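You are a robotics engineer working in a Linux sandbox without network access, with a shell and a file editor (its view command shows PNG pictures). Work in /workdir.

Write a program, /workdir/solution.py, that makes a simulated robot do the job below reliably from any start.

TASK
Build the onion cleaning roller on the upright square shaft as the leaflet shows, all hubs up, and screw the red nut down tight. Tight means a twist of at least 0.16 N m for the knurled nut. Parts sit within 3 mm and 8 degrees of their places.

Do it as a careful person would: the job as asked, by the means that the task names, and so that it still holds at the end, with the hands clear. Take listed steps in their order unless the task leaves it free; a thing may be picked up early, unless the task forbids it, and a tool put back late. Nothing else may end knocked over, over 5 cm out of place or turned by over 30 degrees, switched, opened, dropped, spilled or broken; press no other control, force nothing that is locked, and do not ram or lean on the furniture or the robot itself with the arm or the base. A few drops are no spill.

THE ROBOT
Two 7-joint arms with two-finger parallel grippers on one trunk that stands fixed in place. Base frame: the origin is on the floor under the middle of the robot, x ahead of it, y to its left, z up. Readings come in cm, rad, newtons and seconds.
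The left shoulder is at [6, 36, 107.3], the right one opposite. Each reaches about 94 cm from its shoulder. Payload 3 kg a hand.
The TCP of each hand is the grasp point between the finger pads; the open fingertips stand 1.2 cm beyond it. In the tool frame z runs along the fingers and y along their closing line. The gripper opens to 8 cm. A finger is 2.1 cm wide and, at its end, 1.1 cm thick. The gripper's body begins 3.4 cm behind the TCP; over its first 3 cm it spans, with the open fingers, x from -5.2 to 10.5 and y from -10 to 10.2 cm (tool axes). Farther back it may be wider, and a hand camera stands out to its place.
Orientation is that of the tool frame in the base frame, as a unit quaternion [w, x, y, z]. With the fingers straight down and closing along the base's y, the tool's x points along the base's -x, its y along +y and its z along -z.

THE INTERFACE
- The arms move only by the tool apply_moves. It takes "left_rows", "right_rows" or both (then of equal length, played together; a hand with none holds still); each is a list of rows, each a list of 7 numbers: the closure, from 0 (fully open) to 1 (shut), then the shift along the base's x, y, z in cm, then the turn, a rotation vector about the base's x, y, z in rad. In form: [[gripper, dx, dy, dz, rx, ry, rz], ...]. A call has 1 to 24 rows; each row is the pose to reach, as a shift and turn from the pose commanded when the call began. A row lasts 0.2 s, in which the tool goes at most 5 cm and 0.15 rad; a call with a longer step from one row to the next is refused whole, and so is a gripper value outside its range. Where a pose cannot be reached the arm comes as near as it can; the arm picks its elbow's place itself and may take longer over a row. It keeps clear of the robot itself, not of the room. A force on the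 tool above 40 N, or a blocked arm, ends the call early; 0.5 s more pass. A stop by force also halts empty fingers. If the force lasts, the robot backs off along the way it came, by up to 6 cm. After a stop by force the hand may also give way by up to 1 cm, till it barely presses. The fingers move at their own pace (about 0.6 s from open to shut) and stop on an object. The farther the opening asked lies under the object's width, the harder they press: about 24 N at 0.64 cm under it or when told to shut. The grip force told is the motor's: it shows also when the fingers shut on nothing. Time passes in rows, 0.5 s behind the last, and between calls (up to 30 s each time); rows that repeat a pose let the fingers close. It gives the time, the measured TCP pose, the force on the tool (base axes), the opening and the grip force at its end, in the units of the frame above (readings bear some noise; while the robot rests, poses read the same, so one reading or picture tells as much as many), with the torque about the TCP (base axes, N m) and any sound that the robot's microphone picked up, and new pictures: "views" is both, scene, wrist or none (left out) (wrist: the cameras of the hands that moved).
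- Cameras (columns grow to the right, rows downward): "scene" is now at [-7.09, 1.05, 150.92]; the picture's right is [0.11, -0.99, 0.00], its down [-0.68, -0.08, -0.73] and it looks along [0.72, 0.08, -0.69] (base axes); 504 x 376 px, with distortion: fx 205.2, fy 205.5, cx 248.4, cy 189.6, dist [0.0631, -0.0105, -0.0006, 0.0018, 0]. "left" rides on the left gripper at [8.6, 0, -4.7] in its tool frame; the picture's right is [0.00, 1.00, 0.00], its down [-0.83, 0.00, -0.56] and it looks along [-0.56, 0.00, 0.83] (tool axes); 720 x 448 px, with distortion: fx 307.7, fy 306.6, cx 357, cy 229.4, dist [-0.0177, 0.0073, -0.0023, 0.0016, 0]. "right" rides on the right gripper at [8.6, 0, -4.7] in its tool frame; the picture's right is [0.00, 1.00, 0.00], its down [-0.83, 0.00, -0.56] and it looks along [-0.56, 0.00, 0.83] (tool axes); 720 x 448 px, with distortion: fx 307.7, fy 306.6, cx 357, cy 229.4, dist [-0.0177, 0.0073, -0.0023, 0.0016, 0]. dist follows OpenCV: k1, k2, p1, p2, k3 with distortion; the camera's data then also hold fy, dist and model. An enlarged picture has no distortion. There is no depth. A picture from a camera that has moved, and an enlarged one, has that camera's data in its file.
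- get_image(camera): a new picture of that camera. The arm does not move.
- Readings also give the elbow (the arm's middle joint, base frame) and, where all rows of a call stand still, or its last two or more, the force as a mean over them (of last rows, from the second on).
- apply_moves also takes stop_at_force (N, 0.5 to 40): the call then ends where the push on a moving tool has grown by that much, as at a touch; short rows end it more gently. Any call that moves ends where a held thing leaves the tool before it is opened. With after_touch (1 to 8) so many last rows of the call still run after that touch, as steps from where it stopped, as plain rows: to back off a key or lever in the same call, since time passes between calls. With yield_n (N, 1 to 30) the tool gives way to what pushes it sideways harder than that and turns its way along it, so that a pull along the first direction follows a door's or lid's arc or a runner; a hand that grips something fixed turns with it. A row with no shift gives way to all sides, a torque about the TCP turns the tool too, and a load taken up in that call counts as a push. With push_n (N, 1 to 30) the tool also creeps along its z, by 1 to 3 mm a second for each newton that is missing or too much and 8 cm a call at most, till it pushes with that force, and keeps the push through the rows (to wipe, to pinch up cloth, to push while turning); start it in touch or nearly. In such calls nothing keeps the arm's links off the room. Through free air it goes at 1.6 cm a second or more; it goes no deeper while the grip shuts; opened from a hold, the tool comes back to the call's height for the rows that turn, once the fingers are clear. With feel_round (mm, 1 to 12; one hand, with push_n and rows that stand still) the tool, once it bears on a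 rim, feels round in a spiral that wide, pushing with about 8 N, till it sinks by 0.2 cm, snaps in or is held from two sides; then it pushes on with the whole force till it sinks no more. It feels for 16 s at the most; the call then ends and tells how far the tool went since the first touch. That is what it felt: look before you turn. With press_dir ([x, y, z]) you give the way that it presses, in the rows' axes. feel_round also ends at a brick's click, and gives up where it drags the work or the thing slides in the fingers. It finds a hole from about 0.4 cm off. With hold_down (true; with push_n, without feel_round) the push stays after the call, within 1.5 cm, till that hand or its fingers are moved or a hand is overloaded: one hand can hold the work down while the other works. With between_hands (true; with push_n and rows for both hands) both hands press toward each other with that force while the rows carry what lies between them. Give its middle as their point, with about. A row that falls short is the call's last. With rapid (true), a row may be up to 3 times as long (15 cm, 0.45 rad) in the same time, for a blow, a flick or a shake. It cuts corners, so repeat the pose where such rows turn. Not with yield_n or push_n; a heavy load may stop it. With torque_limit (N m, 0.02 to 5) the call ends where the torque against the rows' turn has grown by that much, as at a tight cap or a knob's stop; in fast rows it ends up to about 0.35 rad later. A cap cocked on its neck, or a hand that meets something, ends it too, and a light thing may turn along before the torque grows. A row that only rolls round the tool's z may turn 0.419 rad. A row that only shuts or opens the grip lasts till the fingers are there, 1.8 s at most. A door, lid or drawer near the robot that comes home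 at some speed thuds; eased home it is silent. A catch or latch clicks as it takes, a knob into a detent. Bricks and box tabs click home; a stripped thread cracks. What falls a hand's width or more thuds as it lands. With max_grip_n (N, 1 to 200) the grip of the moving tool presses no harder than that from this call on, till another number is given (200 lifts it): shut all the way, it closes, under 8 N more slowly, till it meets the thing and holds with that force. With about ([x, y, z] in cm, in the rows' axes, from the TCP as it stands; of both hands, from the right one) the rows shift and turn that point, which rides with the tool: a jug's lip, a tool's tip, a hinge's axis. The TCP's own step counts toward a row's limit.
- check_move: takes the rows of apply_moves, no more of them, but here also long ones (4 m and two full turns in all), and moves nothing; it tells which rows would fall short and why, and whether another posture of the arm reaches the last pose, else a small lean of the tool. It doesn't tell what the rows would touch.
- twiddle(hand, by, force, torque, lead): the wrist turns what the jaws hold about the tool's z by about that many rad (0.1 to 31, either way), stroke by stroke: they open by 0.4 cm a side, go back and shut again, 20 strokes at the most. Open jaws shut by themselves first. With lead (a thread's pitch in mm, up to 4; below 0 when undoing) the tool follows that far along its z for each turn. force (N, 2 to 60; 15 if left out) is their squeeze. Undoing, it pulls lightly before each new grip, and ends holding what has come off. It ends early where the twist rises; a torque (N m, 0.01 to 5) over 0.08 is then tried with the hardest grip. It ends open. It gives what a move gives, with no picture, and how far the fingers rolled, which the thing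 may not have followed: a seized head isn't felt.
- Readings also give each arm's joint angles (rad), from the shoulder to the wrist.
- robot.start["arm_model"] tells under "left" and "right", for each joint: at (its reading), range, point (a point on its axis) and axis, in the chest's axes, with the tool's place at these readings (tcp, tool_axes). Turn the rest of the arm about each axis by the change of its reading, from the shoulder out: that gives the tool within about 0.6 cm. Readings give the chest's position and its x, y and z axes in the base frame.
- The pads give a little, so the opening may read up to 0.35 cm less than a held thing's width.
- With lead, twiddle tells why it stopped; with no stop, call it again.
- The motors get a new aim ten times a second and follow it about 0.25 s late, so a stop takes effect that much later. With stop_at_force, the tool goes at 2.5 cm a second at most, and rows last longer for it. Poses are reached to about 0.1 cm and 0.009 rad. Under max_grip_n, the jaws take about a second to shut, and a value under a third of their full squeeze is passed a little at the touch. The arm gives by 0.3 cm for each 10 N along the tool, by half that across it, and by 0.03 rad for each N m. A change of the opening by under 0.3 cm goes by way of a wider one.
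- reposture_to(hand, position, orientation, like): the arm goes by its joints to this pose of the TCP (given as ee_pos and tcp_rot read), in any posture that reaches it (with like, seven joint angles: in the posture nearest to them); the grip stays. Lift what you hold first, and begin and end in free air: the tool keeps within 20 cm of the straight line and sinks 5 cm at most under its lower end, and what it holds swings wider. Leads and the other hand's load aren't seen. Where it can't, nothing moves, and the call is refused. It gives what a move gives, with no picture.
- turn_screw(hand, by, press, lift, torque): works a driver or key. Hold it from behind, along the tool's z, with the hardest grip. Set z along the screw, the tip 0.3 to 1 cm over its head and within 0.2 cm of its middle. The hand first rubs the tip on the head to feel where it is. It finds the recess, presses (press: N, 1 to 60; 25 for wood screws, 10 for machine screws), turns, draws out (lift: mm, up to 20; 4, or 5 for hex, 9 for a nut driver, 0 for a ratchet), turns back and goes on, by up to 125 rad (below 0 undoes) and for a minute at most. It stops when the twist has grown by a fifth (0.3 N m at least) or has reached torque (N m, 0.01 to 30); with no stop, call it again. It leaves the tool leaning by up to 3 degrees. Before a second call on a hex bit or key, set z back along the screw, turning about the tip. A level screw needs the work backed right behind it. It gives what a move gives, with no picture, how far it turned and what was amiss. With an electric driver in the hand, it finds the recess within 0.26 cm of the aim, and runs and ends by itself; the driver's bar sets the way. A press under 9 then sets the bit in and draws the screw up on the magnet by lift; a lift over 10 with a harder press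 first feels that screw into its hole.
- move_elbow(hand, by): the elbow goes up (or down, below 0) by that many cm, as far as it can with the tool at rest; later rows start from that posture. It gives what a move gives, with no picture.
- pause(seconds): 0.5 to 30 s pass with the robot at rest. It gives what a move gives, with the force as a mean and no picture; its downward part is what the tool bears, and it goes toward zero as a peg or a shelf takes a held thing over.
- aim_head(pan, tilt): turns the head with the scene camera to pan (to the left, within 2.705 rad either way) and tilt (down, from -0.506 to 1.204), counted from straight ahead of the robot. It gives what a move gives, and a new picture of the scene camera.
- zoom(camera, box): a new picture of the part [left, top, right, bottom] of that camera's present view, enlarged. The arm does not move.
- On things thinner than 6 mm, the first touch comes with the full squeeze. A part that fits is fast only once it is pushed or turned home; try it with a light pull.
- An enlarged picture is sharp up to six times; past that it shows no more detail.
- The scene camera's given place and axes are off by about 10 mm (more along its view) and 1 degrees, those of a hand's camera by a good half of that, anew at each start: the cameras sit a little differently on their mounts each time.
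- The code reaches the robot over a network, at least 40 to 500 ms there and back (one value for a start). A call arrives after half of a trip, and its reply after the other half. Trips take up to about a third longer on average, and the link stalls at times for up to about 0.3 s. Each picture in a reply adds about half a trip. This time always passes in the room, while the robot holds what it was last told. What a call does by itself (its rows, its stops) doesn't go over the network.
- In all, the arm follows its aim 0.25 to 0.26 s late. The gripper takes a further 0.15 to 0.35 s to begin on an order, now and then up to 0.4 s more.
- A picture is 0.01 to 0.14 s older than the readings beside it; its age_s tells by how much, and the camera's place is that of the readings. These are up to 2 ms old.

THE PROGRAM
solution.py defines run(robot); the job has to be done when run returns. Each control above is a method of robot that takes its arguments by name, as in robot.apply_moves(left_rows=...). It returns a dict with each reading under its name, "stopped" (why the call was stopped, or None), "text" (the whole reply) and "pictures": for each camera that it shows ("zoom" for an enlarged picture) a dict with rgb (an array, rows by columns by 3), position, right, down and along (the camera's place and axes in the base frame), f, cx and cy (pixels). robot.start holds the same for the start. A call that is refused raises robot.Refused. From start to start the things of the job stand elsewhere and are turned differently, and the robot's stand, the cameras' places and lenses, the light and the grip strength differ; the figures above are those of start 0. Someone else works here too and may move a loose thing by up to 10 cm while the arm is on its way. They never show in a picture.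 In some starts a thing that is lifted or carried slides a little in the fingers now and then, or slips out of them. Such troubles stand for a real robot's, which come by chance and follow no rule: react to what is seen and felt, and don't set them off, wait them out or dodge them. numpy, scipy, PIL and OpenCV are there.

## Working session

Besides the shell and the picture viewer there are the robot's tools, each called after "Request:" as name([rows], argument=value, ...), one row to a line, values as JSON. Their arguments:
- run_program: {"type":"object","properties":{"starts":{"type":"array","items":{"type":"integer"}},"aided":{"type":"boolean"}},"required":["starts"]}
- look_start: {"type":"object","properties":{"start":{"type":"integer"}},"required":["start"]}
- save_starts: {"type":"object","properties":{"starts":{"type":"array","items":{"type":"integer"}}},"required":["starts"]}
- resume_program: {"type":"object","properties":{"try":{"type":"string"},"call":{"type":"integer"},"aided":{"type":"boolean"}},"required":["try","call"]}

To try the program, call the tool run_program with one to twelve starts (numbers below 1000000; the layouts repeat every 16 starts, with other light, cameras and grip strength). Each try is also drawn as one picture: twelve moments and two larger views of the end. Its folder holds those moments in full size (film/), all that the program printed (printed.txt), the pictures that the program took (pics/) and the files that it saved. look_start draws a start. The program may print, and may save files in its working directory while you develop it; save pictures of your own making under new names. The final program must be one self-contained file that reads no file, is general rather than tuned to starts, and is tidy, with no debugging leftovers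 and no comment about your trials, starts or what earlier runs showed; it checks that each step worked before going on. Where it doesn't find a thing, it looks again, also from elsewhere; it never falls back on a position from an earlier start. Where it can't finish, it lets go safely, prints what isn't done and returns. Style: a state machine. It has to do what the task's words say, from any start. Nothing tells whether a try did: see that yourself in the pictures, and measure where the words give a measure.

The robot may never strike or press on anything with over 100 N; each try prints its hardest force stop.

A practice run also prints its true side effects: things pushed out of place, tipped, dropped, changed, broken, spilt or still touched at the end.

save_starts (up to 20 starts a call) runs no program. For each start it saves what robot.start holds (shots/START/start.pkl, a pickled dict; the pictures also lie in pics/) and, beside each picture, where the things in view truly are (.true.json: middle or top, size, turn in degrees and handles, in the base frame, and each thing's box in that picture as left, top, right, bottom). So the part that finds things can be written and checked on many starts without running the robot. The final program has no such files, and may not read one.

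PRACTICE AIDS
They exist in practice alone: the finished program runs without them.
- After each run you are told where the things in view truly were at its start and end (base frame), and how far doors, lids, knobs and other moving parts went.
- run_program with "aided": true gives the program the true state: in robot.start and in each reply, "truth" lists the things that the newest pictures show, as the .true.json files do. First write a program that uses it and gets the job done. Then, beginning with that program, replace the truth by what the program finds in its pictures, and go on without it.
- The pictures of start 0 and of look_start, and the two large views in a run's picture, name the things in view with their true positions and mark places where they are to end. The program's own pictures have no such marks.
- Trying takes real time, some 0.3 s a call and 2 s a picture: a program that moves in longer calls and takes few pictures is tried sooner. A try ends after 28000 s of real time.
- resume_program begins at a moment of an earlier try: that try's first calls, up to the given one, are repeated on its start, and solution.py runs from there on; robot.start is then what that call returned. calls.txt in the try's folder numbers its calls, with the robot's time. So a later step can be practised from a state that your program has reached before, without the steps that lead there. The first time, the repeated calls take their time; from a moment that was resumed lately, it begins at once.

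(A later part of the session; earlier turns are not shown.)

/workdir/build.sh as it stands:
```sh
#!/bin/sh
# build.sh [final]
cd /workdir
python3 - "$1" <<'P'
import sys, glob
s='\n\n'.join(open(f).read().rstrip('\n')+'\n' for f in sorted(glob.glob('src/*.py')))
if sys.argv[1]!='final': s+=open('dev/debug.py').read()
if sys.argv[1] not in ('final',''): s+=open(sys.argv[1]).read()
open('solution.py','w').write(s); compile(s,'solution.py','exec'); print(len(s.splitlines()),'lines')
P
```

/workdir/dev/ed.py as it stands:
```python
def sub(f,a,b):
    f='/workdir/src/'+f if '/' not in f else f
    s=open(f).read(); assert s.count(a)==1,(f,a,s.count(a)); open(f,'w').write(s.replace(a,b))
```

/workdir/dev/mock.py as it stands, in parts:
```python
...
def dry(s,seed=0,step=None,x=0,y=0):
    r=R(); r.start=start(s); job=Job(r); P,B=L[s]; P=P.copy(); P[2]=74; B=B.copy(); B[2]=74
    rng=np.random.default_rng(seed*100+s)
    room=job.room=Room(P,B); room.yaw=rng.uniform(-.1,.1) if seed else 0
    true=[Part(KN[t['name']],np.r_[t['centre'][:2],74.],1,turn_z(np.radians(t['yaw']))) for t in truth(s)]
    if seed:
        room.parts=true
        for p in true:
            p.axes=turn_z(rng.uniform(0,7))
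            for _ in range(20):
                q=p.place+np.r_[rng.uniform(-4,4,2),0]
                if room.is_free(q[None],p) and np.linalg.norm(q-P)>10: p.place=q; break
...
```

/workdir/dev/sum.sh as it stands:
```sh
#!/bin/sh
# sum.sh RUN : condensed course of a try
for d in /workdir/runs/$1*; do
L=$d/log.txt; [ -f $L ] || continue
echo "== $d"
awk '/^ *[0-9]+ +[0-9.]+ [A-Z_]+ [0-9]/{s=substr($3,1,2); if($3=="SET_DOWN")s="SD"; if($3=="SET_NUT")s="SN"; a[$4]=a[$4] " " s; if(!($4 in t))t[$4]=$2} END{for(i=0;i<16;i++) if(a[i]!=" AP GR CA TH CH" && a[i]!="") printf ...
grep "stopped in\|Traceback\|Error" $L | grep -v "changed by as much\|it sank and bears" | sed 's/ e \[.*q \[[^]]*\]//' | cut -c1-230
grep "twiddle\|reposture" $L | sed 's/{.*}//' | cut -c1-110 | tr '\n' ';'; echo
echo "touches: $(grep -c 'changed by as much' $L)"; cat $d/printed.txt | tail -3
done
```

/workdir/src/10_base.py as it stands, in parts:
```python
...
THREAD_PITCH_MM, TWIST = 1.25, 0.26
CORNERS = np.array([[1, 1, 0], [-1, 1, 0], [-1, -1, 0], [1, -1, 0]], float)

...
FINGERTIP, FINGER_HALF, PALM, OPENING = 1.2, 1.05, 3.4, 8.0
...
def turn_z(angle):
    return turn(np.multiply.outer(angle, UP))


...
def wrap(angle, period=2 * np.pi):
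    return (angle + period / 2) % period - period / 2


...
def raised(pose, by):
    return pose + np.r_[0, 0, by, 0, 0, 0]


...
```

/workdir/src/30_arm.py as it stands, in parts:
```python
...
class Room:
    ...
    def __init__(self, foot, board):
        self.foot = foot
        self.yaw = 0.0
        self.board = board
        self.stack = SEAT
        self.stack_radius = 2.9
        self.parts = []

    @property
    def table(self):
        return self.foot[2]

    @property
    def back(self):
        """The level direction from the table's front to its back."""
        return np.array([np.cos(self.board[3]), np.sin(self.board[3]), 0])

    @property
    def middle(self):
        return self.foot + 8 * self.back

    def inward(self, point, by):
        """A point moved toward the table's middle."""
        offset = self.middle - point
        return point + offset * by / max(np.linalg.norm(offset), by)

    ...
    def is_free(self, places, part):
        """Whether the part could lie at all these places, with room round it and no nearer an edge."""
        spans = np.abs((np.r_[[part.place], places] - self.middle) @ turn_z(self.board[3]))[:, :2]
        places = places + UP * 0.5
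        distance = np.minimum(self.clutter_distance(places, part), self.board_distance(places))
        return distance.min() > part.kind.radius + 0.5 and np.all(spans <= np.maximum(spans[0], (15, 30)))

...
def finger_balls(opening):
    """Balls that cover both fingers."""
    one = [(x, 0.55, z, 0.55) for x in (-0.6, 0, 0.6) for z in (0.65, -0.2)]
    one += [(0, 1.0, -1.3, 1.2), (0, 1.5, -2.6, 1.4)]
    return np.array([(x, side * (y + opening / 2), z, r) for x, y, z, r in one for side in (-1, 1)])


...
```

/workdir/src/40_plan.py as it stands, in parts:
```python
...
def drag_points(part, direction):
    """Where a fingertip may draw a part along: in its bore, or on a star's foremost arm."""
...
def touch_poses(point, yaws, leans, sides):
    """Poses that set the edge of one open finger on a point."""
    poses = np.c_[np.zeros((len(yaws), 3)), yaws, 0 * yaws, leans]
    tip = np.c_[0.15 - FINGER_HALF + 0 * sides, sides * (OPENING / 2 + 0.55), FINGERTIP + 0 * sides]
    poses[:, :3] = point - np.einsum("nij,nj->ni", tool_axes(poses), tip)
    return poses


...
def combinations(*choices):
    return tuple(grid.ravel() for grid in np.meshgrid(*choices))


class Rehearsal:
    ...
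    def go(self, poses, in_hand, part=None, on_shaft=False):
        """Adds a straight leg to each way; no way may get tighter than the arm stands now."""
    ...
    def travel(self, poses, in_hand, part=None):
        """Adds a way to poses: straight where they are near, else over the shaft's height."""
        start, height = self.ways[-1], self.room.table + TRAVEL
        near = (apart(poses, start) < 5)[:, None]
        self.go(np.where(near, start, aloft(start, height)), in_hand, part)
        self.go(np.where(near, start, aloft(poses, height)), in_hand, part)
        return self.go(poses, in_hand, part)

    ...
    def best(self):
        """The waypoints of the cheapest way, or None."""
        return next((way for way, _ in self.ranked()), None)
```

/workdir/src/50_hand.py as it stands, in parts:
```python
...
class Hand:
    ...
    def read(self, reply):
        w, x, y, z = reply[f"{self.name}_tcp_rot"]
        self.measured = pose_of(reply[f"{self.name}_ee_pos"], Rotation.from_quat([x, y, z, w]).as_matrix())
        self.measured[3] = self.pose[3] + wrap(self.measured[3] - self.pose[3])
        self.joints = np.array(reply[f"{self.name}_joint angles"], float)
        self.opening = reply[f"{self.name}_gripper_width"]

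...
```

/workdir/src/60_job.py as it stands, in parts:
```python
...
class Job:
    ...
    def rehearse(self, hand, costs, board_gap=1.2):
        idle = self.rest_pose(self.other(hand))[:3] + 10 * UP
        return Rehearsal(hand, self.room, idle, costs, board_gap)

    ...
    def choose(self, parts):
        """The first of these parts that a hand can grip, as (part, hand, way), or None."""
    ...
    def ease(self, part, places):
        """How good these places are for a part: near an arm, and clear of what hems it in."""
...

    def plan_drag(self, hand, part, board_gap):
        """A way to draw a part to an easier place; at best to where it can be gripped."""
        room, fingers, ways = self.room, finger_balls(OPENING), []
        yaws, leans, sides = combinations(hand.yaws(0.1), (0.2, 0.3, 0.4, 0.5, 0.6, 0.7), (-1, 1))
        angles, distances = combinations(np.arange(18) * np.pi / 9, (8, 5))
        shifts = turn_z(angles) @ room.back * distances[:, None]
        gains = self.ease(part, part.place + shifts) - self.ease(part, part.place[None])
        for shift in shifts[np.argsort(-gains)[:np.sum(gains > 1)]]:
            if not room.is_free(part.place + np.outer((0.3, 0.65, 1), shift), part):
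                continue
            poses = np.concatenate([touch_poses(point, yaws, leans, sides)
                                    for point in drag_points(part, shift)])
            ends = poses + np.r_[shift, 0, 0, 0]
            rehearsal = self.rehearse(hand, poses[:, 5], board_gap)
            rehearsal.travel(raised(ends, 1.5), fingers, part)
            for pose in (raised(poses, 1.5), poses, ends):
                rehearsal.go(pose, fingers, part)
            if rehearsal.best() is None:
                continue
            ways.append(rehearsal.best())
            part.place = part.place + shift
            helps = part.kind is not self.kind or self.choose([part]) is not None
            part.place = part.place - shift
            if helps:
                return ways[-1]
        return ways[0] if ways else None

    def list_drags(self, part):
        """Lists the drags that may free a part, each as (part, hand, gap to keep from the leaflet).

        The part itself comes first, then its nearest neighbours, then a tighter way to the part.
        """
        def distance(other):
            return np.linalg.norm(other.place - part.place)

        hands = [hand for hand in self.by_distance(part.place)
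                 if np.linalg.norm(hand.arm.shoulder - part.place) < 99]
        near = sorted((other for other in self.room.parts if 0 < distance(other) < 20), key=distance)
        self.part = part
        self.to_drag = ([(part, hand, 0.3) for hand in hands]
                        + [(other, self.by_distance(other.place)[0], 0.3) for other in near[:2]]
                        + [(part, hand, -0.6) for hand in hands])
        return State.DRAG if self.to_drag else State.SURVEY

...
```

```bash
cd /workdir; PYTHONPATH=dev python3 - <<'E'
from ed import sub
s=open('src/60_job.py').read()
a=s.index('    def plan_drag(self'); b=s.index('    def list_drags(self')
new='''    def plan_drag(self, hand, part, board_gap):
        """A way to draw a part to where it can be gripped, or else to an easier place; or None."""
        room, start, next_best = self.room, part.place, None
        angles, distances = combinations(np.arange(18) * np.pi / 9, (8, 5))
        shifts = turn_z(angles) @ room.back * distances[:, None]
        gains = self.ease(part, start + shifts) - self.ease(part, start[None])
        for gain, shift in sorted(zip(gains, shifts), key=lambda pair: -pair[0]):
            if not room.is_free(start + np.outer((0.3, 0.65, 1), shift), part):
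                continue
            part.place = start + shift
            frees = self.choose([part]) is not None if part.kind is self.kind else gain > 1
            part.place = start
            if frees or (gain > 1 and next_best is None):
                way = self.plan_stroke(hand, part, shift, board_gap)
                if way is not None and frees:
                    return way
                next_best = next_best or way
        return next_best

    def plan_stroke(self, hand, part, shift, board_gap):
        """A way that sets a fingertip on the part and draws it by this shift, or None."""
        fingers = finger_balls(OPENING)
        yaws, leans, sides = combinations(hand.yaws(0.1), (0.2, 0.3, 0.4, 0.5, 0.6, 0.7), (-1, 1))
        poses = np.concatenate([touch_poses(point, yaws, leans, sides) for point in drag_points(part, shift)])
        ends = poses + np.r_[shift, 0, 0, 0]
        rehearsal = self.rehearse(hand, poses[:, 5], board_gap).travel(raised(ends, 1.5), fingers, part)
        for pose in (raised(poses, 1.5), poses, ends):
            rehearsal.go(pose, fingers, part)
        return rehearsal.best()

'''
open('src/60_job.py','w').write(s[:a]+new+s[b:])
sub('30_arm.py','''        self.yaw = 0.0
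        self.board = board''','''        self.yaw = board[3]
        self.board = board''')
sub('30_arm.py','''    @property
    def back(self):
        """The level direction from the table's front to its back."""
        return np.array([np.cos(self.board[3]), np.sin(self.board[3]), 0])
''','''    @property
    def axes(self):
        """The table's axes: those of the base plate, with the first pointing at the leaflet."""
        return turn_z(self.board[3] + wrap(self.yaw - self.board[3], np.pi / 2))

    @property
    def back(self):
        """The level direction from the table's front to its back."""
        return self.axes[:, 0]
''')
sub('30_arm.py','''- self.middle) @ turn_z(self.board[3]))[:, :2]''','''- self.middle) @ self.axes)[:, :2]''')
sub('30_arm.py','''np.maximum(spans[0], (15, 30))''','''np.maximum(spans[0], WORK_AREA)''')
sub('10_base.py','''CORNERS = np.array(''','''WORK_AREA = (18.5, 31.0)    # how far from the table's middle a part may be put, in depth and sideways
CORNERS = np.array(''')
E
grep -n "turn_z(self.yaw)\|room.yaw\|self.yaw" src/*.py; cd dev; sed -i 's/room.yaw=rng.uniform(-.1,.1) if seed else 0/room.yaw=0/' mock.py; (timeout 500 python3 mock.py 14 15:0:11:80:8 & timeout 500 python3 mock.py 8 4 15; wait)
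```

```text
src/30_arm.py:21:        self.yaw = board[3]
src/30_arm.py:34:        return turn_z(self.board[3] + wrap(self.yaw - self.board[3], np.pi / 2))
src/30_arm.py:72:        distance = box_distance((points - self.foot) @ turn_z(self.yaw),
src/30_arm.py:89:        covered = np.abs((points - self.foot) @ turn_z(self.yaw))[..., :2].max(-1) < 2.5
src/60_job.py:115:        self.room.foot, self.room.yaw = hand.shaft
src/60_job.py:190:        place, axes, _ = fit_part(view, kind, room.on_shaft(self.seat + 0.2), turn_z(room.yaw),
src/60_job.py:298:        first, count = (self.room.yaw, 4) if square else (np.arctan2(now[1, 0], now[0, 0]), 16)
8 0 ok 47 [2.22 0.17] U A8 DRAG8[94. 31.]l by[-8.  0.] A8 U 14:[ 90. -26.]0.45 U
4 0 ok 47 [1.48 0.01] A1 1:[81. -5.]0.60 U 14:[ 91. -24.]0.60 U
14 0 ok 132 [0.95 0.05] U 2:[ 78. -14.]0.60 A4 DRAG4[ 90. -11.]r by[-6.9  4. ] A4 A8 DRAG8[ 93. -44.]r DRAG8[ 92. -25.]r by[-6.9  4. ] A8 A8 DRAG8[ 93. -44.]r by[-1.7  4.7] A8 A8 DRAG8[ 91. -39.]r by[0. 5.] A8 8:[ 91. -34.]0.45 U 10:[ 85. -21.]0.45 15:[ 36. -26.]0.45 U
15 0 ok 67 [2.25 0.1 ] 1:[80.  8.]0.60 2:[75. 25.]0.45 8:[90. 44.]0.60 U U 15:[ 74. -18.]0.60
15 0 ok 51 [1.64 0.22] 11@80,8 SURVEY11 A11 DRAG11[80.  8.]l DRAG11[80.  8.]r by[-6.1 -5.1] A11 11:[74.  3.]0.45
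```

```bash
cd /workdir; ./build.sh; awk 'length>110{print FILENAME": "FNR}' src/*.py; cd dev; (nohup sh -c 'for a in 0 1 2 3 5 6 7 9 10 11 12 13 0:0:13:60:4 0:0:13:68:-4 0:0:13:80:9 0:0:14:78:-3 0:0:10:77:8; do timeout 400 python3 mock.py $a || echo "$a timeout"; done' > /tmp/mock1.txt 2>&1 &)
```

```text
1614 lines
```

Request:
run_program(starts=[62,78,47,31,63,32,33,34,36,40], aided=true)

```text
start 62: the program ran to its end; ended at 108 s after 40 calls; force stops 0; side effects: none; picture: runs/020_start62/film.png
truly, at the start (base frame, cm): ball bearing middle [62.8, -30.9, 74.6], turned -138.0 degrees; end flange middle [54.2, -25.4, 74.6], turned -162.0 degrees; blue star middle [77.7, -13.8, 74.9], turned -171.0 degrees; white spacer middle [54.5, -15.1, 74.5], turned 172.0 degrees; yellow star middle [90.2, -11.4, 74.9], turned -164.0 degrees; white spacer middle [48.1, -10.7, 74.5], turned 163.0 degrees; blue star middle [91.9, -25.3, 74.9], turned -162.0 degrees; white spacer middle [40.9, -8.5, 74.5], turned -168.0 degrees; yellow star middle [92.8, -43.6, 74.9], turned -179.0 degrees; white spacer middle [31.8, -10.9, 74.5], turned 169.0 degrees; blue star middle [80.9, -28.7, 74.9], turned 180.0 degrees; end flange middle [44.2, -27.2, 74.6], turned -161.0 degrees; ball bearing middle [44.0, -17.8, 74.6], turned -173.0 degrees; white spacer middle [37.4, -17.7, 74.5], turned 169.0 degrees; drive pulley middle [33.9, -38.4, 74.8], turned 167.0 degrees; knurled nut middle [36.0, -25.7, 74.8], turned -6.0 degrees
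truly, at the end (base frame, cm): ball bearing middle [62.8, -30.9, 74.6], turned -138.0 degrees; end flange middle [54.2, -25.4, 74.6], turned -162.0 degrees; blue star middle [77.7, -13.8, 74.9], turned -171.0 degrees; white spacer middle [54.5, -15.1, 74.5], turned 172.0 degrees; yellow star middle [90.2, -11.4, 74.9], turned -164.0 degrees; white spacer middle [48.1, -10.7, 74.5], turned 163.0 degrees; blue star middle [91.9, -25.3, 74.9], turned -162.0 degrees; white spacer middle [40.9, -8.5, 74.5], turned -168.0 degrees; yellow star middle [92.8, -43.6, 74.9], turned -179.0 degrees; white spacer middle [31.8, -10.9, 74.5], turned 169.0 degrees; blue star middle [80.9, -28.7, 74.9], turned 180.0 degrees; end flange middle [44.2, -27.2, 74.6], turned -161.0 degrees; ball bearing middle [44.0, -17.8, 74.6], turned -173.0 degrees; white spacer middle [37.4, -17.7, 74.5], turned 169.0 degrees; drive pulley middle [33.9, -38.4, 74.8], turned 167.0 degrees; knurled nut middle [36.0, -25.7, 74.8], turned -6.0 degrees
Not done: the right camera could not measure the shaft's base plate. Still to fit: ball bearing, end flange, blue star, white spacer, yellow star, white spacer, blue star, white spacer, yellow star, white spacer, blue star, end flange, ball bearing, white spacer, drive pulley, knurled nut.
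calls 40 sim 107.5 real 237 cpu 41

start 78: the program ran to its end; ended at 1196 s after 351 calls; force stops 0; side effects: none; picture: runs/020_start78/film.png
truly, at the start (base frame, cm): ball bearing middle [62.8, -30.9, 74.6], turned -138.0 degrees; end flange middle [54.2, -25.4, 74.6], turned -162.0 degrees; blue star middle [77.7, -13.8, 74.9], turned -171.0 degrees; white spacer middle [54.5, -15.1, 74.5], turned 172.0 degrees; yellow star middle [90.2, -11.4, 74.9], turned -164.0 degrees; white spacer middle [48.1, -10.7, 74.5], turned 163.0 degrees; blue star middle [91.9, -25.3, 74.9], turned -162.0 degrees; white spacer middle [40.9, -8.5, 74.5], turned -168.0 degrees; yellow star middle [92.8, -43.6, 74.9], turned -179.0 degrees; white spacer middle [31.8, -10.9, 74.5], turned 169.0 degrees; blue star middle [80.9, -28.7, 74.9], turned 180.0 degrees; end flange middle [44.2, -27.2, 74.6], turned -161.0 degrees; ball bearing middle [44.0, -17.8, 74.6], turned -173.0 degrees; white spacer middle [37.4, -17.7, 74.5], turned 169.0 degrees; drive pulley middle [33.9, -38.4, 74.8], turned 167.0 degrees; knurled nut middle [36.0, -25.7, 74.8], turned -6.0 degrees
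truly, at the end (base frame, cm): ball bearing middle [64.0, -17.6, 77.0], turned -137.0 degrees; end flange middle [64.0, -17.5, 92.8], turned -180.0 degrees; blue star middle [64.0, -17.5, 79.8], turned 180.0 degrees; white spacer middle [63.9, -17.5, 81.2], turned 169.0 degrees; yellow star middle [64.0, -17.5, 82.7], turned 180.0 degrees; white spacer middle [64.0, -17.5, 84.1], turned 156.0 degrees; blue star middle [64.0, -17.5, 91.3], turned -90.0 degrees; yellow star middle [64.0, -17.5, 88.4], turned 179.0 degrees; blue star middle [64.0, -17.5, 85.5], turned 179.0 degrees; end flange middle [64.0, -17.5, 78.2], turned 180.0 degrees; ball bearing middle [64.0, -17.5, 94.1], turned -173.0 degrees; drive pulley middle [64.0, -17.5, 96.6], turned 179.0 degrees; knurled nut middle [64.0, -17.5, 98.2], turned -52.0 degrees; leaflet middle [64.5, -48.0, 87.3], turned 173.0 degrees
calls 351 sim 1196.1 real 1271 cpu 217

start 47: the program ran to its end; ended at 2226 s after 404 calls; force stops 0; side effects: none; picture: runs/020_start47/film.png
truly, at the start (base frame, cm): ball bearing middle [69.3, 2.6, 74.6], turned -80.0 degrees; end flange middle [80.1, 7.8, 74.6], turned -104.0 degrees; blue star middle [63.0, 27.5, 74.9], turned -75.0 degrees; white spacer middle [61.0, 3.9, 74.5], turned -94.0 degrees; yellow star middle [63.6, 39.0, 74.9], turned -98.0 degrees; white spacer middle [58.9, -2.2, 74.5], turned -103.0 degrees; blue star middle [75.5, 41.2, 74.9], turned -85.0 degrees; white spacer middle [58.4, -9.5, 74.5], turned -86.0 degrees; yellow star middle [90.3, 43.8, 74.9], turned -68.0 degrees; white spacer middle [59.2, -18.6, 74.5], turned -91.0 degrees; blue star middle [74.9, 25.1, 74.9], turned -97.0 degrees; end flange middle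 [78.1, -4.6, 74.6], turned -112.0 degrees; ball bearing middle [70.5, -9.1, 74.6], turned -96.0 degrees; white spacer middle [68.5, -16.4, 74.5], turned -115.0 degrees; drive pulley middle [86.5, -18.1, 74.8], turned -88.0 degrees; knurled nut middle [74.4, -17.7, 74.8], turned 86.0 degrees
truly, at the end (base frame, cm): ball bearing middle [67.4, 14.0, 77.0], turned -51.0 degrees; end flange middle [67.5, 14.0, 92.8], turned -90.0 degrees; blue star middle [67.5, 14.0, 79.8], turned -90.0 degrees; white spacer middle [67.5, 14.1, 81.2], turned -71.0 degrees; yellow star middle [67.5, 14.0, 82.7], turned -90.0 degrees; white spacer middle [67.5, 14.0, 84.1], turned -77.0 degrees; blue star middle [67.5, 14.0, 91.3], turned -90.0 degrees; white spacer middle [67.5, 14.0, 87.0], turned -64.0 degrees; yellow star middle [67.5, 14.0, 88.4], turned -90.0 degrees; blue star middle [67.5, 14.0, 85.5], turned -91.0 degrees; end flange middle [67.5, 14.0, 78.2], turned -90.0 degrees; ball bearing middle [67.5, 14.0, 94.1], turned -75.0 degrees; white spacer middle [67.6, 14.0, 89.9], turned -73.0 degrees; drive pulley middle [67.5, 14.0, 96.6], turned -89.0 degrees; knurled nut middle [67.5, 14.0, 98.2], turned 125.0 degrees
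calls 404 sim 2225.9 real 1747 cpu 229

start 31: the program ran to its end; ended at 1042 s after 366 calls; force stops 0; side effects: star spacer3 on the floor; picture: runs/020_start31/film.png
truly, at the start (base frame, cm): ball bearing middle [69.3, 2.6, 74.6], turned -80.0 degrees; end flange middle [80.1, 7.8, 74.6], turned -104.0 degrees; blue star middle [63.0, 27.5, 74.9], turned -75.0 degrees; white spacer middle [61.0, 3.9, 74.5], turned -94.0 degrees; yellow star middle [63.6, 39.0, 74.9], turned -98.0 degrees; white spacer middle [58.9, -2.2, 74.5], turned -103.0 degrees; blue star middle [75.5, 41.2, 74.9], turned -85.0 degrees; white spacer middle [58.4, -9.5, 74.5], turned -86.0 degrees; yellow star middle [90.3, 43.8, 74.9], turned -68.0 degrees; white spacer middle [59.2, -18.6, 74.5], turned -91.0 degrees; blue star middle [74.9, 25.1, 74.9], turned -97.0 degrees; end flange middle [78.1, -4.6, 74.6], turned -112.0 degrees; ball bearing middle [70.5, -9.1, 74.6], turned -96.0 degrees; white spacer middle [68.5, -16.4, 74.5], turned -115.0 degrees; drive pulley middle [86.5, -18.1, 74.8], turned -88.0 degrees; knurled nut middle [74.4, -17.7, 74.8], turned 86.0 degrees
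truly, at the end (base frame, cm): ball bearing middle [67.5, 14.0, 77.0], turned -54.0 degrees; end flange middle [67.5, 14.0, 92.8], turned -90.0 degrees; blue star middle [67.5, 14.0, 85.5], turned -90.0 degrees; white spacer middle [67.5, 14.0, 81.2], turned -77.0 degrees; yellow star middle [67.5, 14.0, 82.7], turned -90.0 degrees; white spacer middle [67.5, 14.0, 84.1], turned -94.0 degrees; blue star middle [67.5, 14.0, 91.3], turned -89.0 degrees; white spacer middle [67.5, 14.0, 87.0], turned -62.0 degrees; yellow star middle [67.5, 14.0, 88.4], turned -90.0 degrees; white spacer middle [55.3, -47.5, 0.5], turned -130.0 degrees; blue star middle [67.5, 14.0, 79.8], turned -90.0 degrees; end flange middle [67.5, 14.0, 78.2], turned -91.0 degrees; ball bearing middle [67.5, 14.0, 94.1], turned -73.0 degrees; white spacer middle [67.5, 14.0, 89.9], turned -76.0 degrees; drive pulley middle [86.5, -18.1, 74.8], turned -88.0 degrees; knurled nut middle [74.4, -17.7, 74.8], turned 86.0 degrees
Not done: survey did not succeed. Still to fit: white spacer, drive pulley, knurled nut.
calls 366 sim 1041.6 real 1158 cpu 230

start 63: the program ran to its end; ended at 1088 s after 360 calls; force stops 0; side effects: none; picture: runs/020_start63/film.png
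truly, at the start (base frame, cm): ball bearing middle [69.3, 2.6, 74.6], turned -80.0 degrees; end flange middle [80.1, 7.8, 74.6], turned -104.0 degrees; blue star middle [63.0, 27.5, 74.9], turned -75.0 degrees; white spacer middle [61.0, 3.9, 74.5], turned -94.0 degrees; yellow star middle [63.6, 39.0, 74.9], turned -98.0 degrees; white spacer middle [58.9, -2.2, 74.5], turned -103.0 degrees; blue star middle [75.5, 41.2, 74.9], turned -85.0 degrees; white spacer middle [58.4, -9.5, 74.5], turned -86.0 degrees; yellow star middle [90.3, 43.8, 74.9], turned -68.0 degrees; white spacer middle [59.2, -18.6, 74.5], turned -91.0 degrees; blue star middle [74.9, 25.1, 74.9], turned -97.0 degrees; end flange middle [78.1, -4.6, 74.6], turned -112.0 degrees; ball bearing middle [70.5, -9.1, 74.6], turned -96.0 degrees; white spacer middle [68.5, -16.4, 74.5], turned -115.0 degrees; drive pulley middle [86.5, -18.1, 74.8], turned -88.0 degrees; knurled nut middle [74.4, -17.7, 74.8], turned 86.0 degrees
truly, at the end (base frame, cm): ball bearing middle [67.5, 13.9, 77.0], turned -46.0 degrees; end flange middle [67.5, 14.0, 92.8], turned -90.0 degrees; blue star middle [67.5, 14.0, 85.5], turned -90.0 degrees; white spacer middle [67.5, 14.0, 81.2], turned -79.0 degrees; yellow star middle [67.5, 14.0, 82.7], turned -90.0 degrees; white spacer middle [67.5, 14.0, 84.1], turned -79.0 degrees; blue star middle [67.5, 14.0, 91.3], turned -90.0 degrees; white spacer middle [67.5, 14.0, 87.0], turned -63.0 degrees; yellow star middle [67.5, 14.0, 88.4], turned -90.0 degrees; blue star middle [67.5, 14.0, 79.8], turned -90.0 degrees; end flange middle [67.5, 14.0, 78.2], turned -90.0 degrees; ball bearing middle [67.6, 14.0, 94.1], turned -74.0 degrees; white spacer middle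 [67.5, 14.0, 89.9], turned -70.0 degrees; drive pulley middle [67.5, 14.0, 96.6], turned -90.0 degrees; knurled nut middle [67.5, 14.0, 98.2], turned 130.0 degrees
calls 360 sim 1087.9 real 1204 cpu 209

start 32: the program ran to its end; ended at 915 s after 327 calls; force stops 0; side effects: none; picture: runs/020_start32/film.png
truly, at the start (base frame, cm): ball bearing middle [69.4, -6.5, 74.6], turned -62.0 degrees; end flange middle [78.1, -7.4, 74.6], turned -111.0 degrees; blue star middle [62.5, 18.1, 74.9], turned -75.0 degrees; white spacer middle [62.4, -7.1, 74.5], turned -69.0 degrees; yellow star middle [63.0, 34.5, 74.9], turned -83.0 degrees; white spacer middle [63.8, -14.0, 74.5], turned -104.0 degrees; blue star middle [74.4, 34.0, 74.9], turned -77.0 degrees; white spacer middle [59.9, -19.5, 74.5], turned -85.0 degrees; yellow star middle [90.0, 32.0, 74.9], turned -78.0 degrees; white spacer middle [62.6, -27.0, 74.5], turned -94.0 degrees; blue star middle [77.3, 15.4, 74.9], turned -49.0 degrees; end flange middle [79.9, -16.9, 74.6], turned -96.0 degrees; ball bearing middle [72.1, -17.4, 74.6], turned -86.0 degrees; white spacer middle [66.7, -21.5, 74.5], turned -89.0 degrees; drive pulley middle [86.4, -28.0, 74.8], turned -63.0 degrees; knurled nut middle [76.0, -28.2, 74.8], turned 94.0 degrees
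truly, at the end (base frame, cm): ball bearing middle [67.5, 4.1, 77.0], turned -38.0 degrees; end flange middle [67.5, 4.0, 78.2], turned -90.0 degrees; blue star middle [67.5, 4.1, 79.8], turned -90.0 degrees; white spacer middle [67.5, 4.0, 81.2], turned -70.0 degrees; yellow star middle [67.5, 4.0, 82.7], turned -89.0 degrees; white spacer middle [67.5, 4.1, 84.1], turned -81.0 degrees; blue star middle [67.5, 4.0, 91.3], turned -90.0 degrees; white spacer middle [67.5, 4.0, 87.0], turned -63.0 degrees; yellow star middle [67.5, 4.1, 88.4], turned -90.0 degrees; white spacer middle [67.5, 4.0, 95.2], turned -52.0 degrees; blue star middle [67.5, 4.0, 85.5], turned -90.0 degrees; end flange middle [67.5, 4.1, 92.8], turned -90.0 degrees; ball bearing middle [67.5, 4.0, 94.1], turned -64.0 degrees; white spacer middle [67.5, 4.0, 89.9], turned -82.0 degrees; drive pulley middle [67.5, 4.1, 96.6], turned -90.0 degrees; knurled nut middle [67.5, 4.0, 98.2], turned 114.0 degrees
calls 327 sim 914.8 real 1081 cpu 156

start 33: the program ran to its end; ended at 862 s after 299 calls; force stops 0; side effects: none; picture: runs/020_start33/film.png
truly, at the start (base frame, cm): ball bearing middle [69.9, -9.9, 74.6], turned -73.0 degrees; end flange middle [78.5, -5.0, 74.6], turned -112.0 degrees; blue star middle [61.8, 18.7, 74.9], turned -81.0 degrees; white spacer middle [63.8, -7.5, 74.5], turned -80.0 degrees; yellow star middle [61.7, 32.5, 74.9], turned -75.0 degrees; white spacer middle [62.3, -14.7, 74.5], turned -89.0 degrees; blue star middle [73.0, 32.6, 74.9], turned -81.0 degrees; white spacer middle [59.7, -20.8, 74.5], turned -88.0 degrees; yellow star middle [85.9, 35.3, 74.9], turned -78.0 degrees; white spacer middle [62.9, -26.8, 74.5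], turned -122.0 degrees; blue star middle [73.9, 17.1, 74.9], turned -82.0 degrees; end flange middle [81.4, -14.7, 74.6], turned -81.0 degrees; ball bearing middle [69.9, -19.4, 74.6], turned -76.0 degrees; white spacer middle [69.1, -28.5, 74.5], turned -102.0 degrees; drive pulley middle [89.9, -25.6, 74.8], turned -50.0 degrees; knurled nut middle [75.0, -25.6, 74.8], turned 100.0 degrees
truly, at the end (base frame, cm): ball bearing middle [67.4, 4.0, 77.0], turned -71.0 degrees; end flange middle [67.5, 4.0, 78.2], turned -90.0 degrees; blue star middle [67.5, 4.0, 85.5], turned -90.0 degrees; white spacer middle [67.5, 4.0, 81.2], turned -80.0 degrees; yellow star middle [67.5, 4.0, 82.7], turned -89.0 degrees; white spacer middle [67.5, 4.0, 84.1], turned -67.0 degrees; blue star middle [67.5, 4.0, 91.3], turned -90.0 degrees; white spacer middle [67.5, 4.0, 87.0], turned -67.0 degrees; yellow star middle [67.5, 4.0, 88.4], turned -90.0 degrees; white spacer middle [67.5, 4.0, 89.9], turned -100.0 degrees; blue star middle [67.5, 4.0, 79.8], turned -90.0 degrees; end flange middle [67.5, 4.0, 92.8], turned -90.0 degrees; ball bearing middle [67.5, 4.0, 94.1], turned -53.0 degrees; white spacer middle [67.4, 4.0, 95.2], turned -80.0 degrees; drive pulley middle [67.5, 4.0, 96.6], turned -90.0 degrees; knurled nut middle [67.5, 4.0, 98.2], turned 123.0 degrees
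calls 299 sim 861.5 real 1018 cpu 140

start 34: the program ran to its end; ended at 889 s after 297 calls; force stops 0; side effects: none; picture: runs/020_start34/film.png
truly, at the start (base frame, cm): ball bearing middle [68.1, -8.7, 74.6], turned -98.0 degrees; end flange middle [81.1, -8.5, 74.6], turned -105.0 degrees; blue star middle [62.2, 16.7, 74.9], turned -69.0 degrees; white spacer middle [58.6, -6.9, 74.5], turned -102.0 degrees; yellow star middle [63.3, 31.2, 74.9], turned -76.0 degrees; white spacer middle [59.8, -14.9, 74.5], turned -92.0 degrees; blue star middle [75.0, 31.0, 74.9], turned -75.0 degrees; white spacer middle [62.3, -20.2, 74.5], turned -113.0 degrees; yellow star middle [89.3, 32.8, 74.9], turned -64.0 degrees; white spacer middle [59.0, -28.5, 74.5], turned -102.0 degrees; blue star middle [75.9, 17.9, 74.9], turned -85.0 degrees; end flange middle [79.1, -17.8, 74.6], turned -93.0 degrees; ball bearing middle [70.2, -15.2, 74.6], turned -75.0 degrees; white spacer middle [66.2, -26.8, 74.5], turned -108.0 degrees; drive pulley middle [84.8, -25.9, 74.8], turned -65.0 degrees; knurled nut middle [75.4, -27.4, 74.8], turned 122.0 degrees
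truly, at the end (base frame, cm): ball bearing middle [67.5, 4.0, 77.0], turned -88.0 degrees; end flange middle [67.5, 4.1, 78.2], turned -90.0 degrees; blue star middle [67.5, 4.0, 79.8], turned -90.0 degrees; white spacer middle [67.4, 4.0, 81.2], turned -102.0 degrees; yellow star middle [67.5, 4.0, 82.7], turned -90.0 degrees; white spacer middle [67.5, 4.0, 84.1], turned -70.0 degrees; blue star middle [67.5, 4.0, 91.3], turned -90.0 degrees; white spacer middle [67.4, 4.0, 87.0], turned -92.0 degrees; yellow star middle [67.5, 4.0, 88.4], turned -90.0 degrees; white spacer middle [67.5, 4.0, 95.2], turned -80.0 degrees; blue star middle [67.5, 4.0, 85.5], turned -90.0 degrees; end flange middle [67.5, 4.0, 92.8], turned -90.0 degrees; ball bearing middle [67.5, 4.0, 94.1], turned -51.0 degrees; white spacer middle [67.5, 4.0, 89.9], turned -82.0 degrees; drive pulley middle [67.5, 4.0, 96.6], turned 0.0 degrees; knurled nut middle [67.5, 4.0, 98.2], turned 144.0 degrees
calls 297 sim 889.2 real 1016 cpu 139

start 36: the program ran to its end; ended at 891 s after 307 calls; force stops 0; side effects: none; picture: runs/020_start36/film.png
truly, at the start (base frame, cm): ball bearing middle [69.5, -8.4, 74.6], turned -95.0 degrees; end flange middle [80.6, -4.9, 74.6], turned -79.0 degrees; blue star middle [62.9, 17.9, 74.9], turned -77.0 degrees; white spacer middle [58.5, -1.8, 74.5], turned -100.0 degrees; yellow star middle [63.3, 34.4, 74.9], turned -77.0 degrees; white spacer middle [63.2, -14.8, 74.5], turned -109.0 degrees; blue star middle [75.2, 30.9, 74.9], turned -77.0 degrees; white spacer middle [58.4, -21.3, 74.5], turned -101.0 degrees; yellow star middle [89.0, 34.9, 74.9], turned -92.0 degrees; white spacer middle [60.1, -28.1, 74.5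], turned -86.0 degrees; blue star middle [78.6, 19.7, 74.9], turned -89.0 degrees; end flange middle [80.0, -20.0, 74.6], turned -102.0 degrees; ball bearing middle [71.5, -17.4, 74.6], turned -65.0 degrees; white spacer middle [70.2, -27.3, 74.5], turned -116.0 degrees; drive pulley middle [90.8, -24.3, 74.8], turned -101.0 degrees; knurled nut middle [82.4, -27.9, 74.8], turned 58.0 degrees
truly, at the end (base frame, cm): ball bearing middle [67.5, 4.0, 77.0], turned -98.0 degrees; end flange middle [67.5, 4.0, 78.2], turned 1.0 degrees; blue star middle [67.5, 4.0, 79.8], turned -90.0 degrees; yellow star middle [67.5, 4.0, 82.7], turned -90.0 degrees; white spacer middle [67.5, 4.0, 84.1], turned -86.0 degrees; blue star middle [67.5, 4.0, 91.3], turned -90.0 degrees; white spacer middle [67.5, 4.0, 87.0], turned -79.0 degrees; yellow star middle [67.5, 4.0, 88.4], turned -90.0 degrees; white spacer middle [67.5, 4.0, 95.2], turned -63.0 degrees; blue star middle [67.5, 4.0, 85.5], turned -90.0 degrees; end flange middle [67.5, 4.0, 92.8], turned -90.0 degrees; ball bearing middle [67.5, 4.0, 94.1], turned -43.0 degrees; white spacer middle [67.5, 4.0, 89.9], turned -95.0 degrees; drive pulley middle [67.5, 4.0, 96.6], turned -90.0 degrees; knurled nut middle [67.5, 4.0, 98.2], turned 83.0 degrees
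calls 307 sim 890.8 real 1022 cpu 145

start 40: the program ran to its end; ended at 438 s after 182 calls; force stops 0; side effects: none; picture: runs/020_start40/film.png
truly, at the start (base frame, cm): ball bearing middle [72.1, -10.1, 74.6], turned -94.0 degrees; end flange middle [80.4, -7.9, 74.6], turned -110.0 degrees; blue star middle [61.1, 16.5, 74.9], turned -75.0 degrees; white spacer middle [61.0, -6.0, 74.5], turned -63.0 degrees; yellow star middle [62.9, 30.0, 74.9], turned -76.0 degrees; white spacer middle [59.9, -12.4, 74.5], turned -98.0 degrees; blue star middle [75.4, 31.0, 74.9], turned -81.0 degrees; white spacer middle [61.2, -20.8, 74.5], turned -130.0 degrees; yellow star middle [94.1, 31.0, 74.9], turned -76.0 degrees; white spacer middle [59.8, -27.4, 74.5], turned -92.0 degrees; blue star middle [76.8, 19.5, 74.9], turned -95.0 degrees; end flange middle [80.1, -17.5, 74.6], turned -100.0 degrees; ball bearing middle [68.7, -17.4, 74.6], turned -106.0 degrees; white spacer middle [73.3, -24.4, 74.5], turned -86.0 degrees; drive pulley middle [90.6, -25.8, 74.8], turned -75.0 degrees; knurled nut middle [80.5, -26.7, 74.8], turned 95.0 degrees
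truly, at the end (base frame, cm): ball bearing middle [67.5, 4.0, 77.0], turned -74.0 degrees; end flange middle [67.5, 4.1, 78.2], turned -89.0 degrees; blue star middle [67.5, 4.0, 79.8], turned -90.0 degrees; white spacer middle [67.5, 4.1, 81.2], turned -65.0 degrees; yellow star middle [67.5, 4.0, 82.7], turned -87.0 degrees; white spacer middle [63.2, -6.7, 74.5], turned -10.0 degrees; blue star middle [75.4, 31.0, 74.9], turned -81.0 degrees; white spacer middle [61.2, -20.8, 74.5], turned -130.0 degrees; yellow star middle [94.1, 31.0, 74.9], turned -76.0 degrees; white spacer middle [59.8, -27.4, 74.5], turned -92.0 degrees; blue star middle [76.8, 19.5, 74.9], turned -95.0 degrees; end flange middle [80.1, -17.5, 74.6], turned -100.0 degrees; ball bearing middle [68.7, -17.4, 74.6], turned -106.0 degrees; white spacer middle [73.3, -24.4, 74.5], turned -86.0 degrees; drive pulley middle [90.6, -25.8, 74.8], turned -75.0 degrees; knurled nut middle [80.5, -26.7, 74.8], turned 95.0 degrees
Not done: grip did not succeed. Still to fit: white spacer, blue star, white spacer, yellow star, white spacer, blue star, end flange, ball bearing, white spacer, drive pulley, knurled nut.
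calls 182 sim 438.1 real 657 cpu 107
```

```bash
cd /workdir; cat /tmp/mock1.txt; dev/sum.sh 020 | cut -c1-420
```

```text
0 0 ok 156 [1.68 0.03] U U
1 0 ok 229 [2.23 0.27] U U 14:[ 90. -26.]0.45
2 0 ok 52 [2.24 0.23] U U 8:[89. 33.]0.45 U
3 0 ok 56 [2.07 0.12] U 8:[92. 30.]0.45 14:[ 92. -26.]0.45 U
5 0 ok 34 [2.65 0.07] U U U
6 0 ok 38 [2.27 0.23] U 6:[80. 11.]0.60 U U
7 0 ok 37 [2.74 0.18] U 8:[92. 33.]0.45
9 0 ok 49 [2.06 0.07] U 2:[81.  7.]0.75 8:[92. 34.]0.60 U
10 0 ok 42 [2.68 0.2 ] U 8:[92. 33.]0.45
11 0 ok 42 [1.56 0.04] 1:[81. -2.]0.45 8:[93. 34.]0.45 U
12 0 ok 51 [2.37 0.01] U U U
13 0 ok 59 [1.65 0.06] U 8:[91. 31.]0.60 U 14:[ 88. -26.]0.60
0 0 ok 26 [9.   0.34] 13@60,4 SURVEY13 A13 DRAG13[60.  4.]l by[-1.4 -7.9] A13
0 0 ok 18 [9.   0.34] 13@68,-4 SURVEY13 A13 DRAG13[68. -4.]r by[ 1.4 -7.9] A13
0 0 ok 20 [1.27 0.11] 13@80,9 SURVEY13 A13 DRAG13[80.  9.]l by[-4.   6.9] A13 13:[76. 16.]0.45
0 0 ok 14 [3.56 0.22] 14@78,-3 SURVEY14 A14 DRAG14[78. -3.]r by[-4.  -6.9] A14
0 0 ok 14 [0.59 0.26] 10@77,8 SURVEY10 A10 DRAG10[77.  8.]l by[2.5 4.3] A10 10:[80. 12.]0.75
== /workdir/runs/020_start31
0(0): FI SU AP GR CA TH CH | 1(169): AP AP GR CA TH CH | 5(340): AP GR CA TH CA TH CH | 11(580): AP SU AP AP DR DR AP GR CA TH CH | 13(788): AP GR CA CA CH SU AP SU AP SU AP SU AP SU AP SU AP SU AP SU AP | 
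 288  815.1    move left 22 {} [67.42, 14.11, 102.37] stopped in row 21 (left hand): the held thing left the tool; the commanded pose is now the measured one thud, thud, thud
 306  866.0    reposture_to  None t: 866.0;
touches: 5
Not done: survey did not succeed. Still to fit: white spacer, drive pulley, knurled nut.
calls 366 sim 1041.6 real 1158 cpu 230
== /workdir/runs/020_start32
0(0): FI SU AP GR AP AP GR CA TH CH | 1(156): AP GR CA CA CH SU AP GR CA TH CH | 15(714): AP GR CA SN TI CH | 
  65  175.6    move right 17 {} [77.53, -7.67, 102.86] stopped in row 8 (right hand): the held thing left the tool; the commanded pose is now the measured one thud
  75  195.6    reposture_to  None t: 195.6; 320  814.0    twiddle  None t: 814.0 | fingers rolled: 19.722 | strokes: 7; 321  879.8    twiddle  None t: 879.8 | fingers rolled: 15.708 | strokes: 6; 322  905.5    twiddle  the twist at the wrist rose to the torque asked for t: 905.5 | fingers rolled: 1.955 |;
touches: 2
calls 327 sim 914.8 real 1081 cpu 156
== /workdir/runs/020_start33
0(0): FI SU AP AP GR CA TH CH | 15(639): AP GR CA SN TI CH | 
  69  185.7    reposture_to  None t: 185.7; 292  743.7    twiddle  None t: 743.7 | fingers rolled: 19.722 | strokes: 7; 293  811.4    twiddle  None t: 811.4 | fingers rolled: 15.708 | strokes: 6; 294  852.3    twiddle  the twist at the wrist rose to the torque asked for t: 852.3 | fingers rolled: 4.119 |;
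touches: 4
calls 299 sim 861.5 real 1018 cpu 140
== /workdir/runs/020_start34
0(0): FI SU AP GR CA TH CH | 15(659): AP GR CA SN TI CH | 
 148  374.8    reposture_to  None t: 374.8; 275  670.5    reposture_to  None t: 670.5; 290  770.2    twiddle  None t: 770.2 | fingers rolled: 17.453 | strokes: 7; 291  834.0    twiddle  None t: 834.0 | fingers rolled: 15.708 | strokes: 6; 292  879.1    twiddle  the twist at the wrist rose to the torque asked for t: 879.1 | fingers rolled: 4.102 |;
touches: 2
calls 297 sim 889.2 real 1016 cpu 139
== /workdir/runs/020_start36
0(0): FI SU AP GR CA TH CH | 5(290): AP AP GR CA TH CH | 14(613): AP AP DR AP GR CA TH CH | 15(694): AP GR CA SN TI CH | 
 300  790.0    twiddle  None t: 790.0 | fingers rolled: 19.199 | strokes: 7; 301  855.7    twiddle  None t: 855.7 | fingers rolled: 15.708 | strokes: 6; 302  881.5    twiddle  the twist at the wrist rose to the torque asked for t: 881.5 | fingers rolled: 2.356 |;
touches: 1
calls 307 sim 890.8 real 1022 cpu 145
== /workdir/runs/020_start40
0(0): FI SU AP GR CA TH CH | 5(299): AP GR CA CA CH SU AP GR AP GR AP GR AP GR AP GR AP GR AP GR AP | 
 124  323.3    move right 18 {} [67.32, 3.97, 102.3] stopped in row 17 (right hand): the held thing left the tool; the commanded pose is now the measured one thud, thud
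  68  193.9    reposture_to  None t: 193.9;
touches: 7
Not done: grip did not succeed. Still to fit: white spacer, blue star, white spacer, yellow star, white spacer, blue star, end flange, ball bearing, white spacer, drive pulley, knurled nut.
calls 182 sim 438.1 real 657 cpu 107
== /workdir/runs/020_start47
0(0): FI SU AP GR CA TH CH | 1(168): AP AP GR CA TH CH | 2(220): AP GR CA CH SU AP GR CA TH CH | 11(572): AP AP DR DR AP GR CA TH CH | 12(711): AP GR CA CH SU AP GR CA TH CH | 13(807): AP SU AP GR CA TH CH | 15(914): AP GR CA SN TI CH TI CH TI CH | 
  87  245.7    move left 4 {} [75.24, 26.56, 79.71] stopped in row 4 (left hand): the held thing left the tool; the commanded pose is now the measured one 
 275  729.4    move left 4 {} [70.08, -9.38, 78.89] stopped in row 4 (left hand): the held thing left the tool; the commanded pose is now the measured one 
 233  582.4    reposture_to  None t: 582.4; 291  773.0    reposture_to  None t: 773.0; 335  880.9    reposture_to  None t: 880.9; 370 1039.2    twiddle  None t: 1039.2 | fingers rolled: 16.93 | strokes: 6; 371 1105.1    twiddle  None t: 1105.1 | fingers rolled: 15.708 | strokes: 6; 372 1175.3    twiddle  None t: 1175.3 | fingers rolled: 15.708 | strokes: 6; 373 1247.0    twiddle  None t: 1247.0 | fingers rolled: 15.7
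touches: 1
calls 404 sim 2225.9 real 1747 cpu 229
== /workdir/runs/020_start62
0(0): FI | 
   2   20.8    reposture_to  None t: 20.8;  39  105.7    reposture_to  None t: 105.7;
touches: 0
Not done: the right camera could not measure the shaft's base plate. Still to fit: ball bearing, end flange, blue star, white spacer, yellow star, white spacer, blue star, white spacer, yellow star, white spacer, blue star, end flange, ball bearing, white spacer, drive pulley, knurled nut.
calls 40 sim 107.5 real 237 cpu 41
== /workdir/runs/020_start63
0(0): FI SU AP GR CA TH CH | 1(160): AP AP GR CA TH CH | 6(349): AP GR CA TH CA TH CH | 7(394): AP GR CA TH CA TH CH | 11(551): AP SU AP AP DR DR AP GR CA TH CH | 13(750): AP GR AP AP GR CA TH CH | 15(853): AP GR CA CA SN TI CH | 
 316  818.8    reposture_to  None t: 818.8; 353  975.0    twiddle  None t: 975.0 | fingers rolled: 16.755 | strokes: 6; 354 1040.4    twiddle  None t: 1040.4 | fingers rolled: 16.057 | strokes: 6; 355 1077.9    twiddle  the twist at the wrist rose to the torque asked for t: 1077.9 | fingers rolled: 4.538 ;
touches: 11
calls 360 sim 1087.9 real 1204 cpu 209
== /workdir/runs/020_start78
0(0): FI SU AP GR CA TH CH | 4(239): AP AP DR AP GR CA TH CH | 5(339): AP AP GR CA TH CH | 8(451): AP AP DR DR AP AP DR AP AP DR AP GR CA TH CH | 11(773): AP SU AP GR CA TH CH | 14(895): AP AP DR AP GR CA TH CH | 15(981): AP GR CA SN TI CH | 
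  37  127.4    reposture_to  None t: 127.4; 222  698.3    reposture_to  None t: 698.3; 344 1084.0    twiddle  None t: 1084.0 | fingers rolled: 16.406 | strokes: 6; 345 1149.2    twiddle  None t: 1149.2 | fingers rolled: 15.708 | strokes: 6; 346 1186.3    twiddle  the twist at the wrist rose to the torque asked for t: 1186.3 | fingers rolled: 5.445 ;
touches: 1
calls 351 sim 1196.1 real 1271 cpu 217
```

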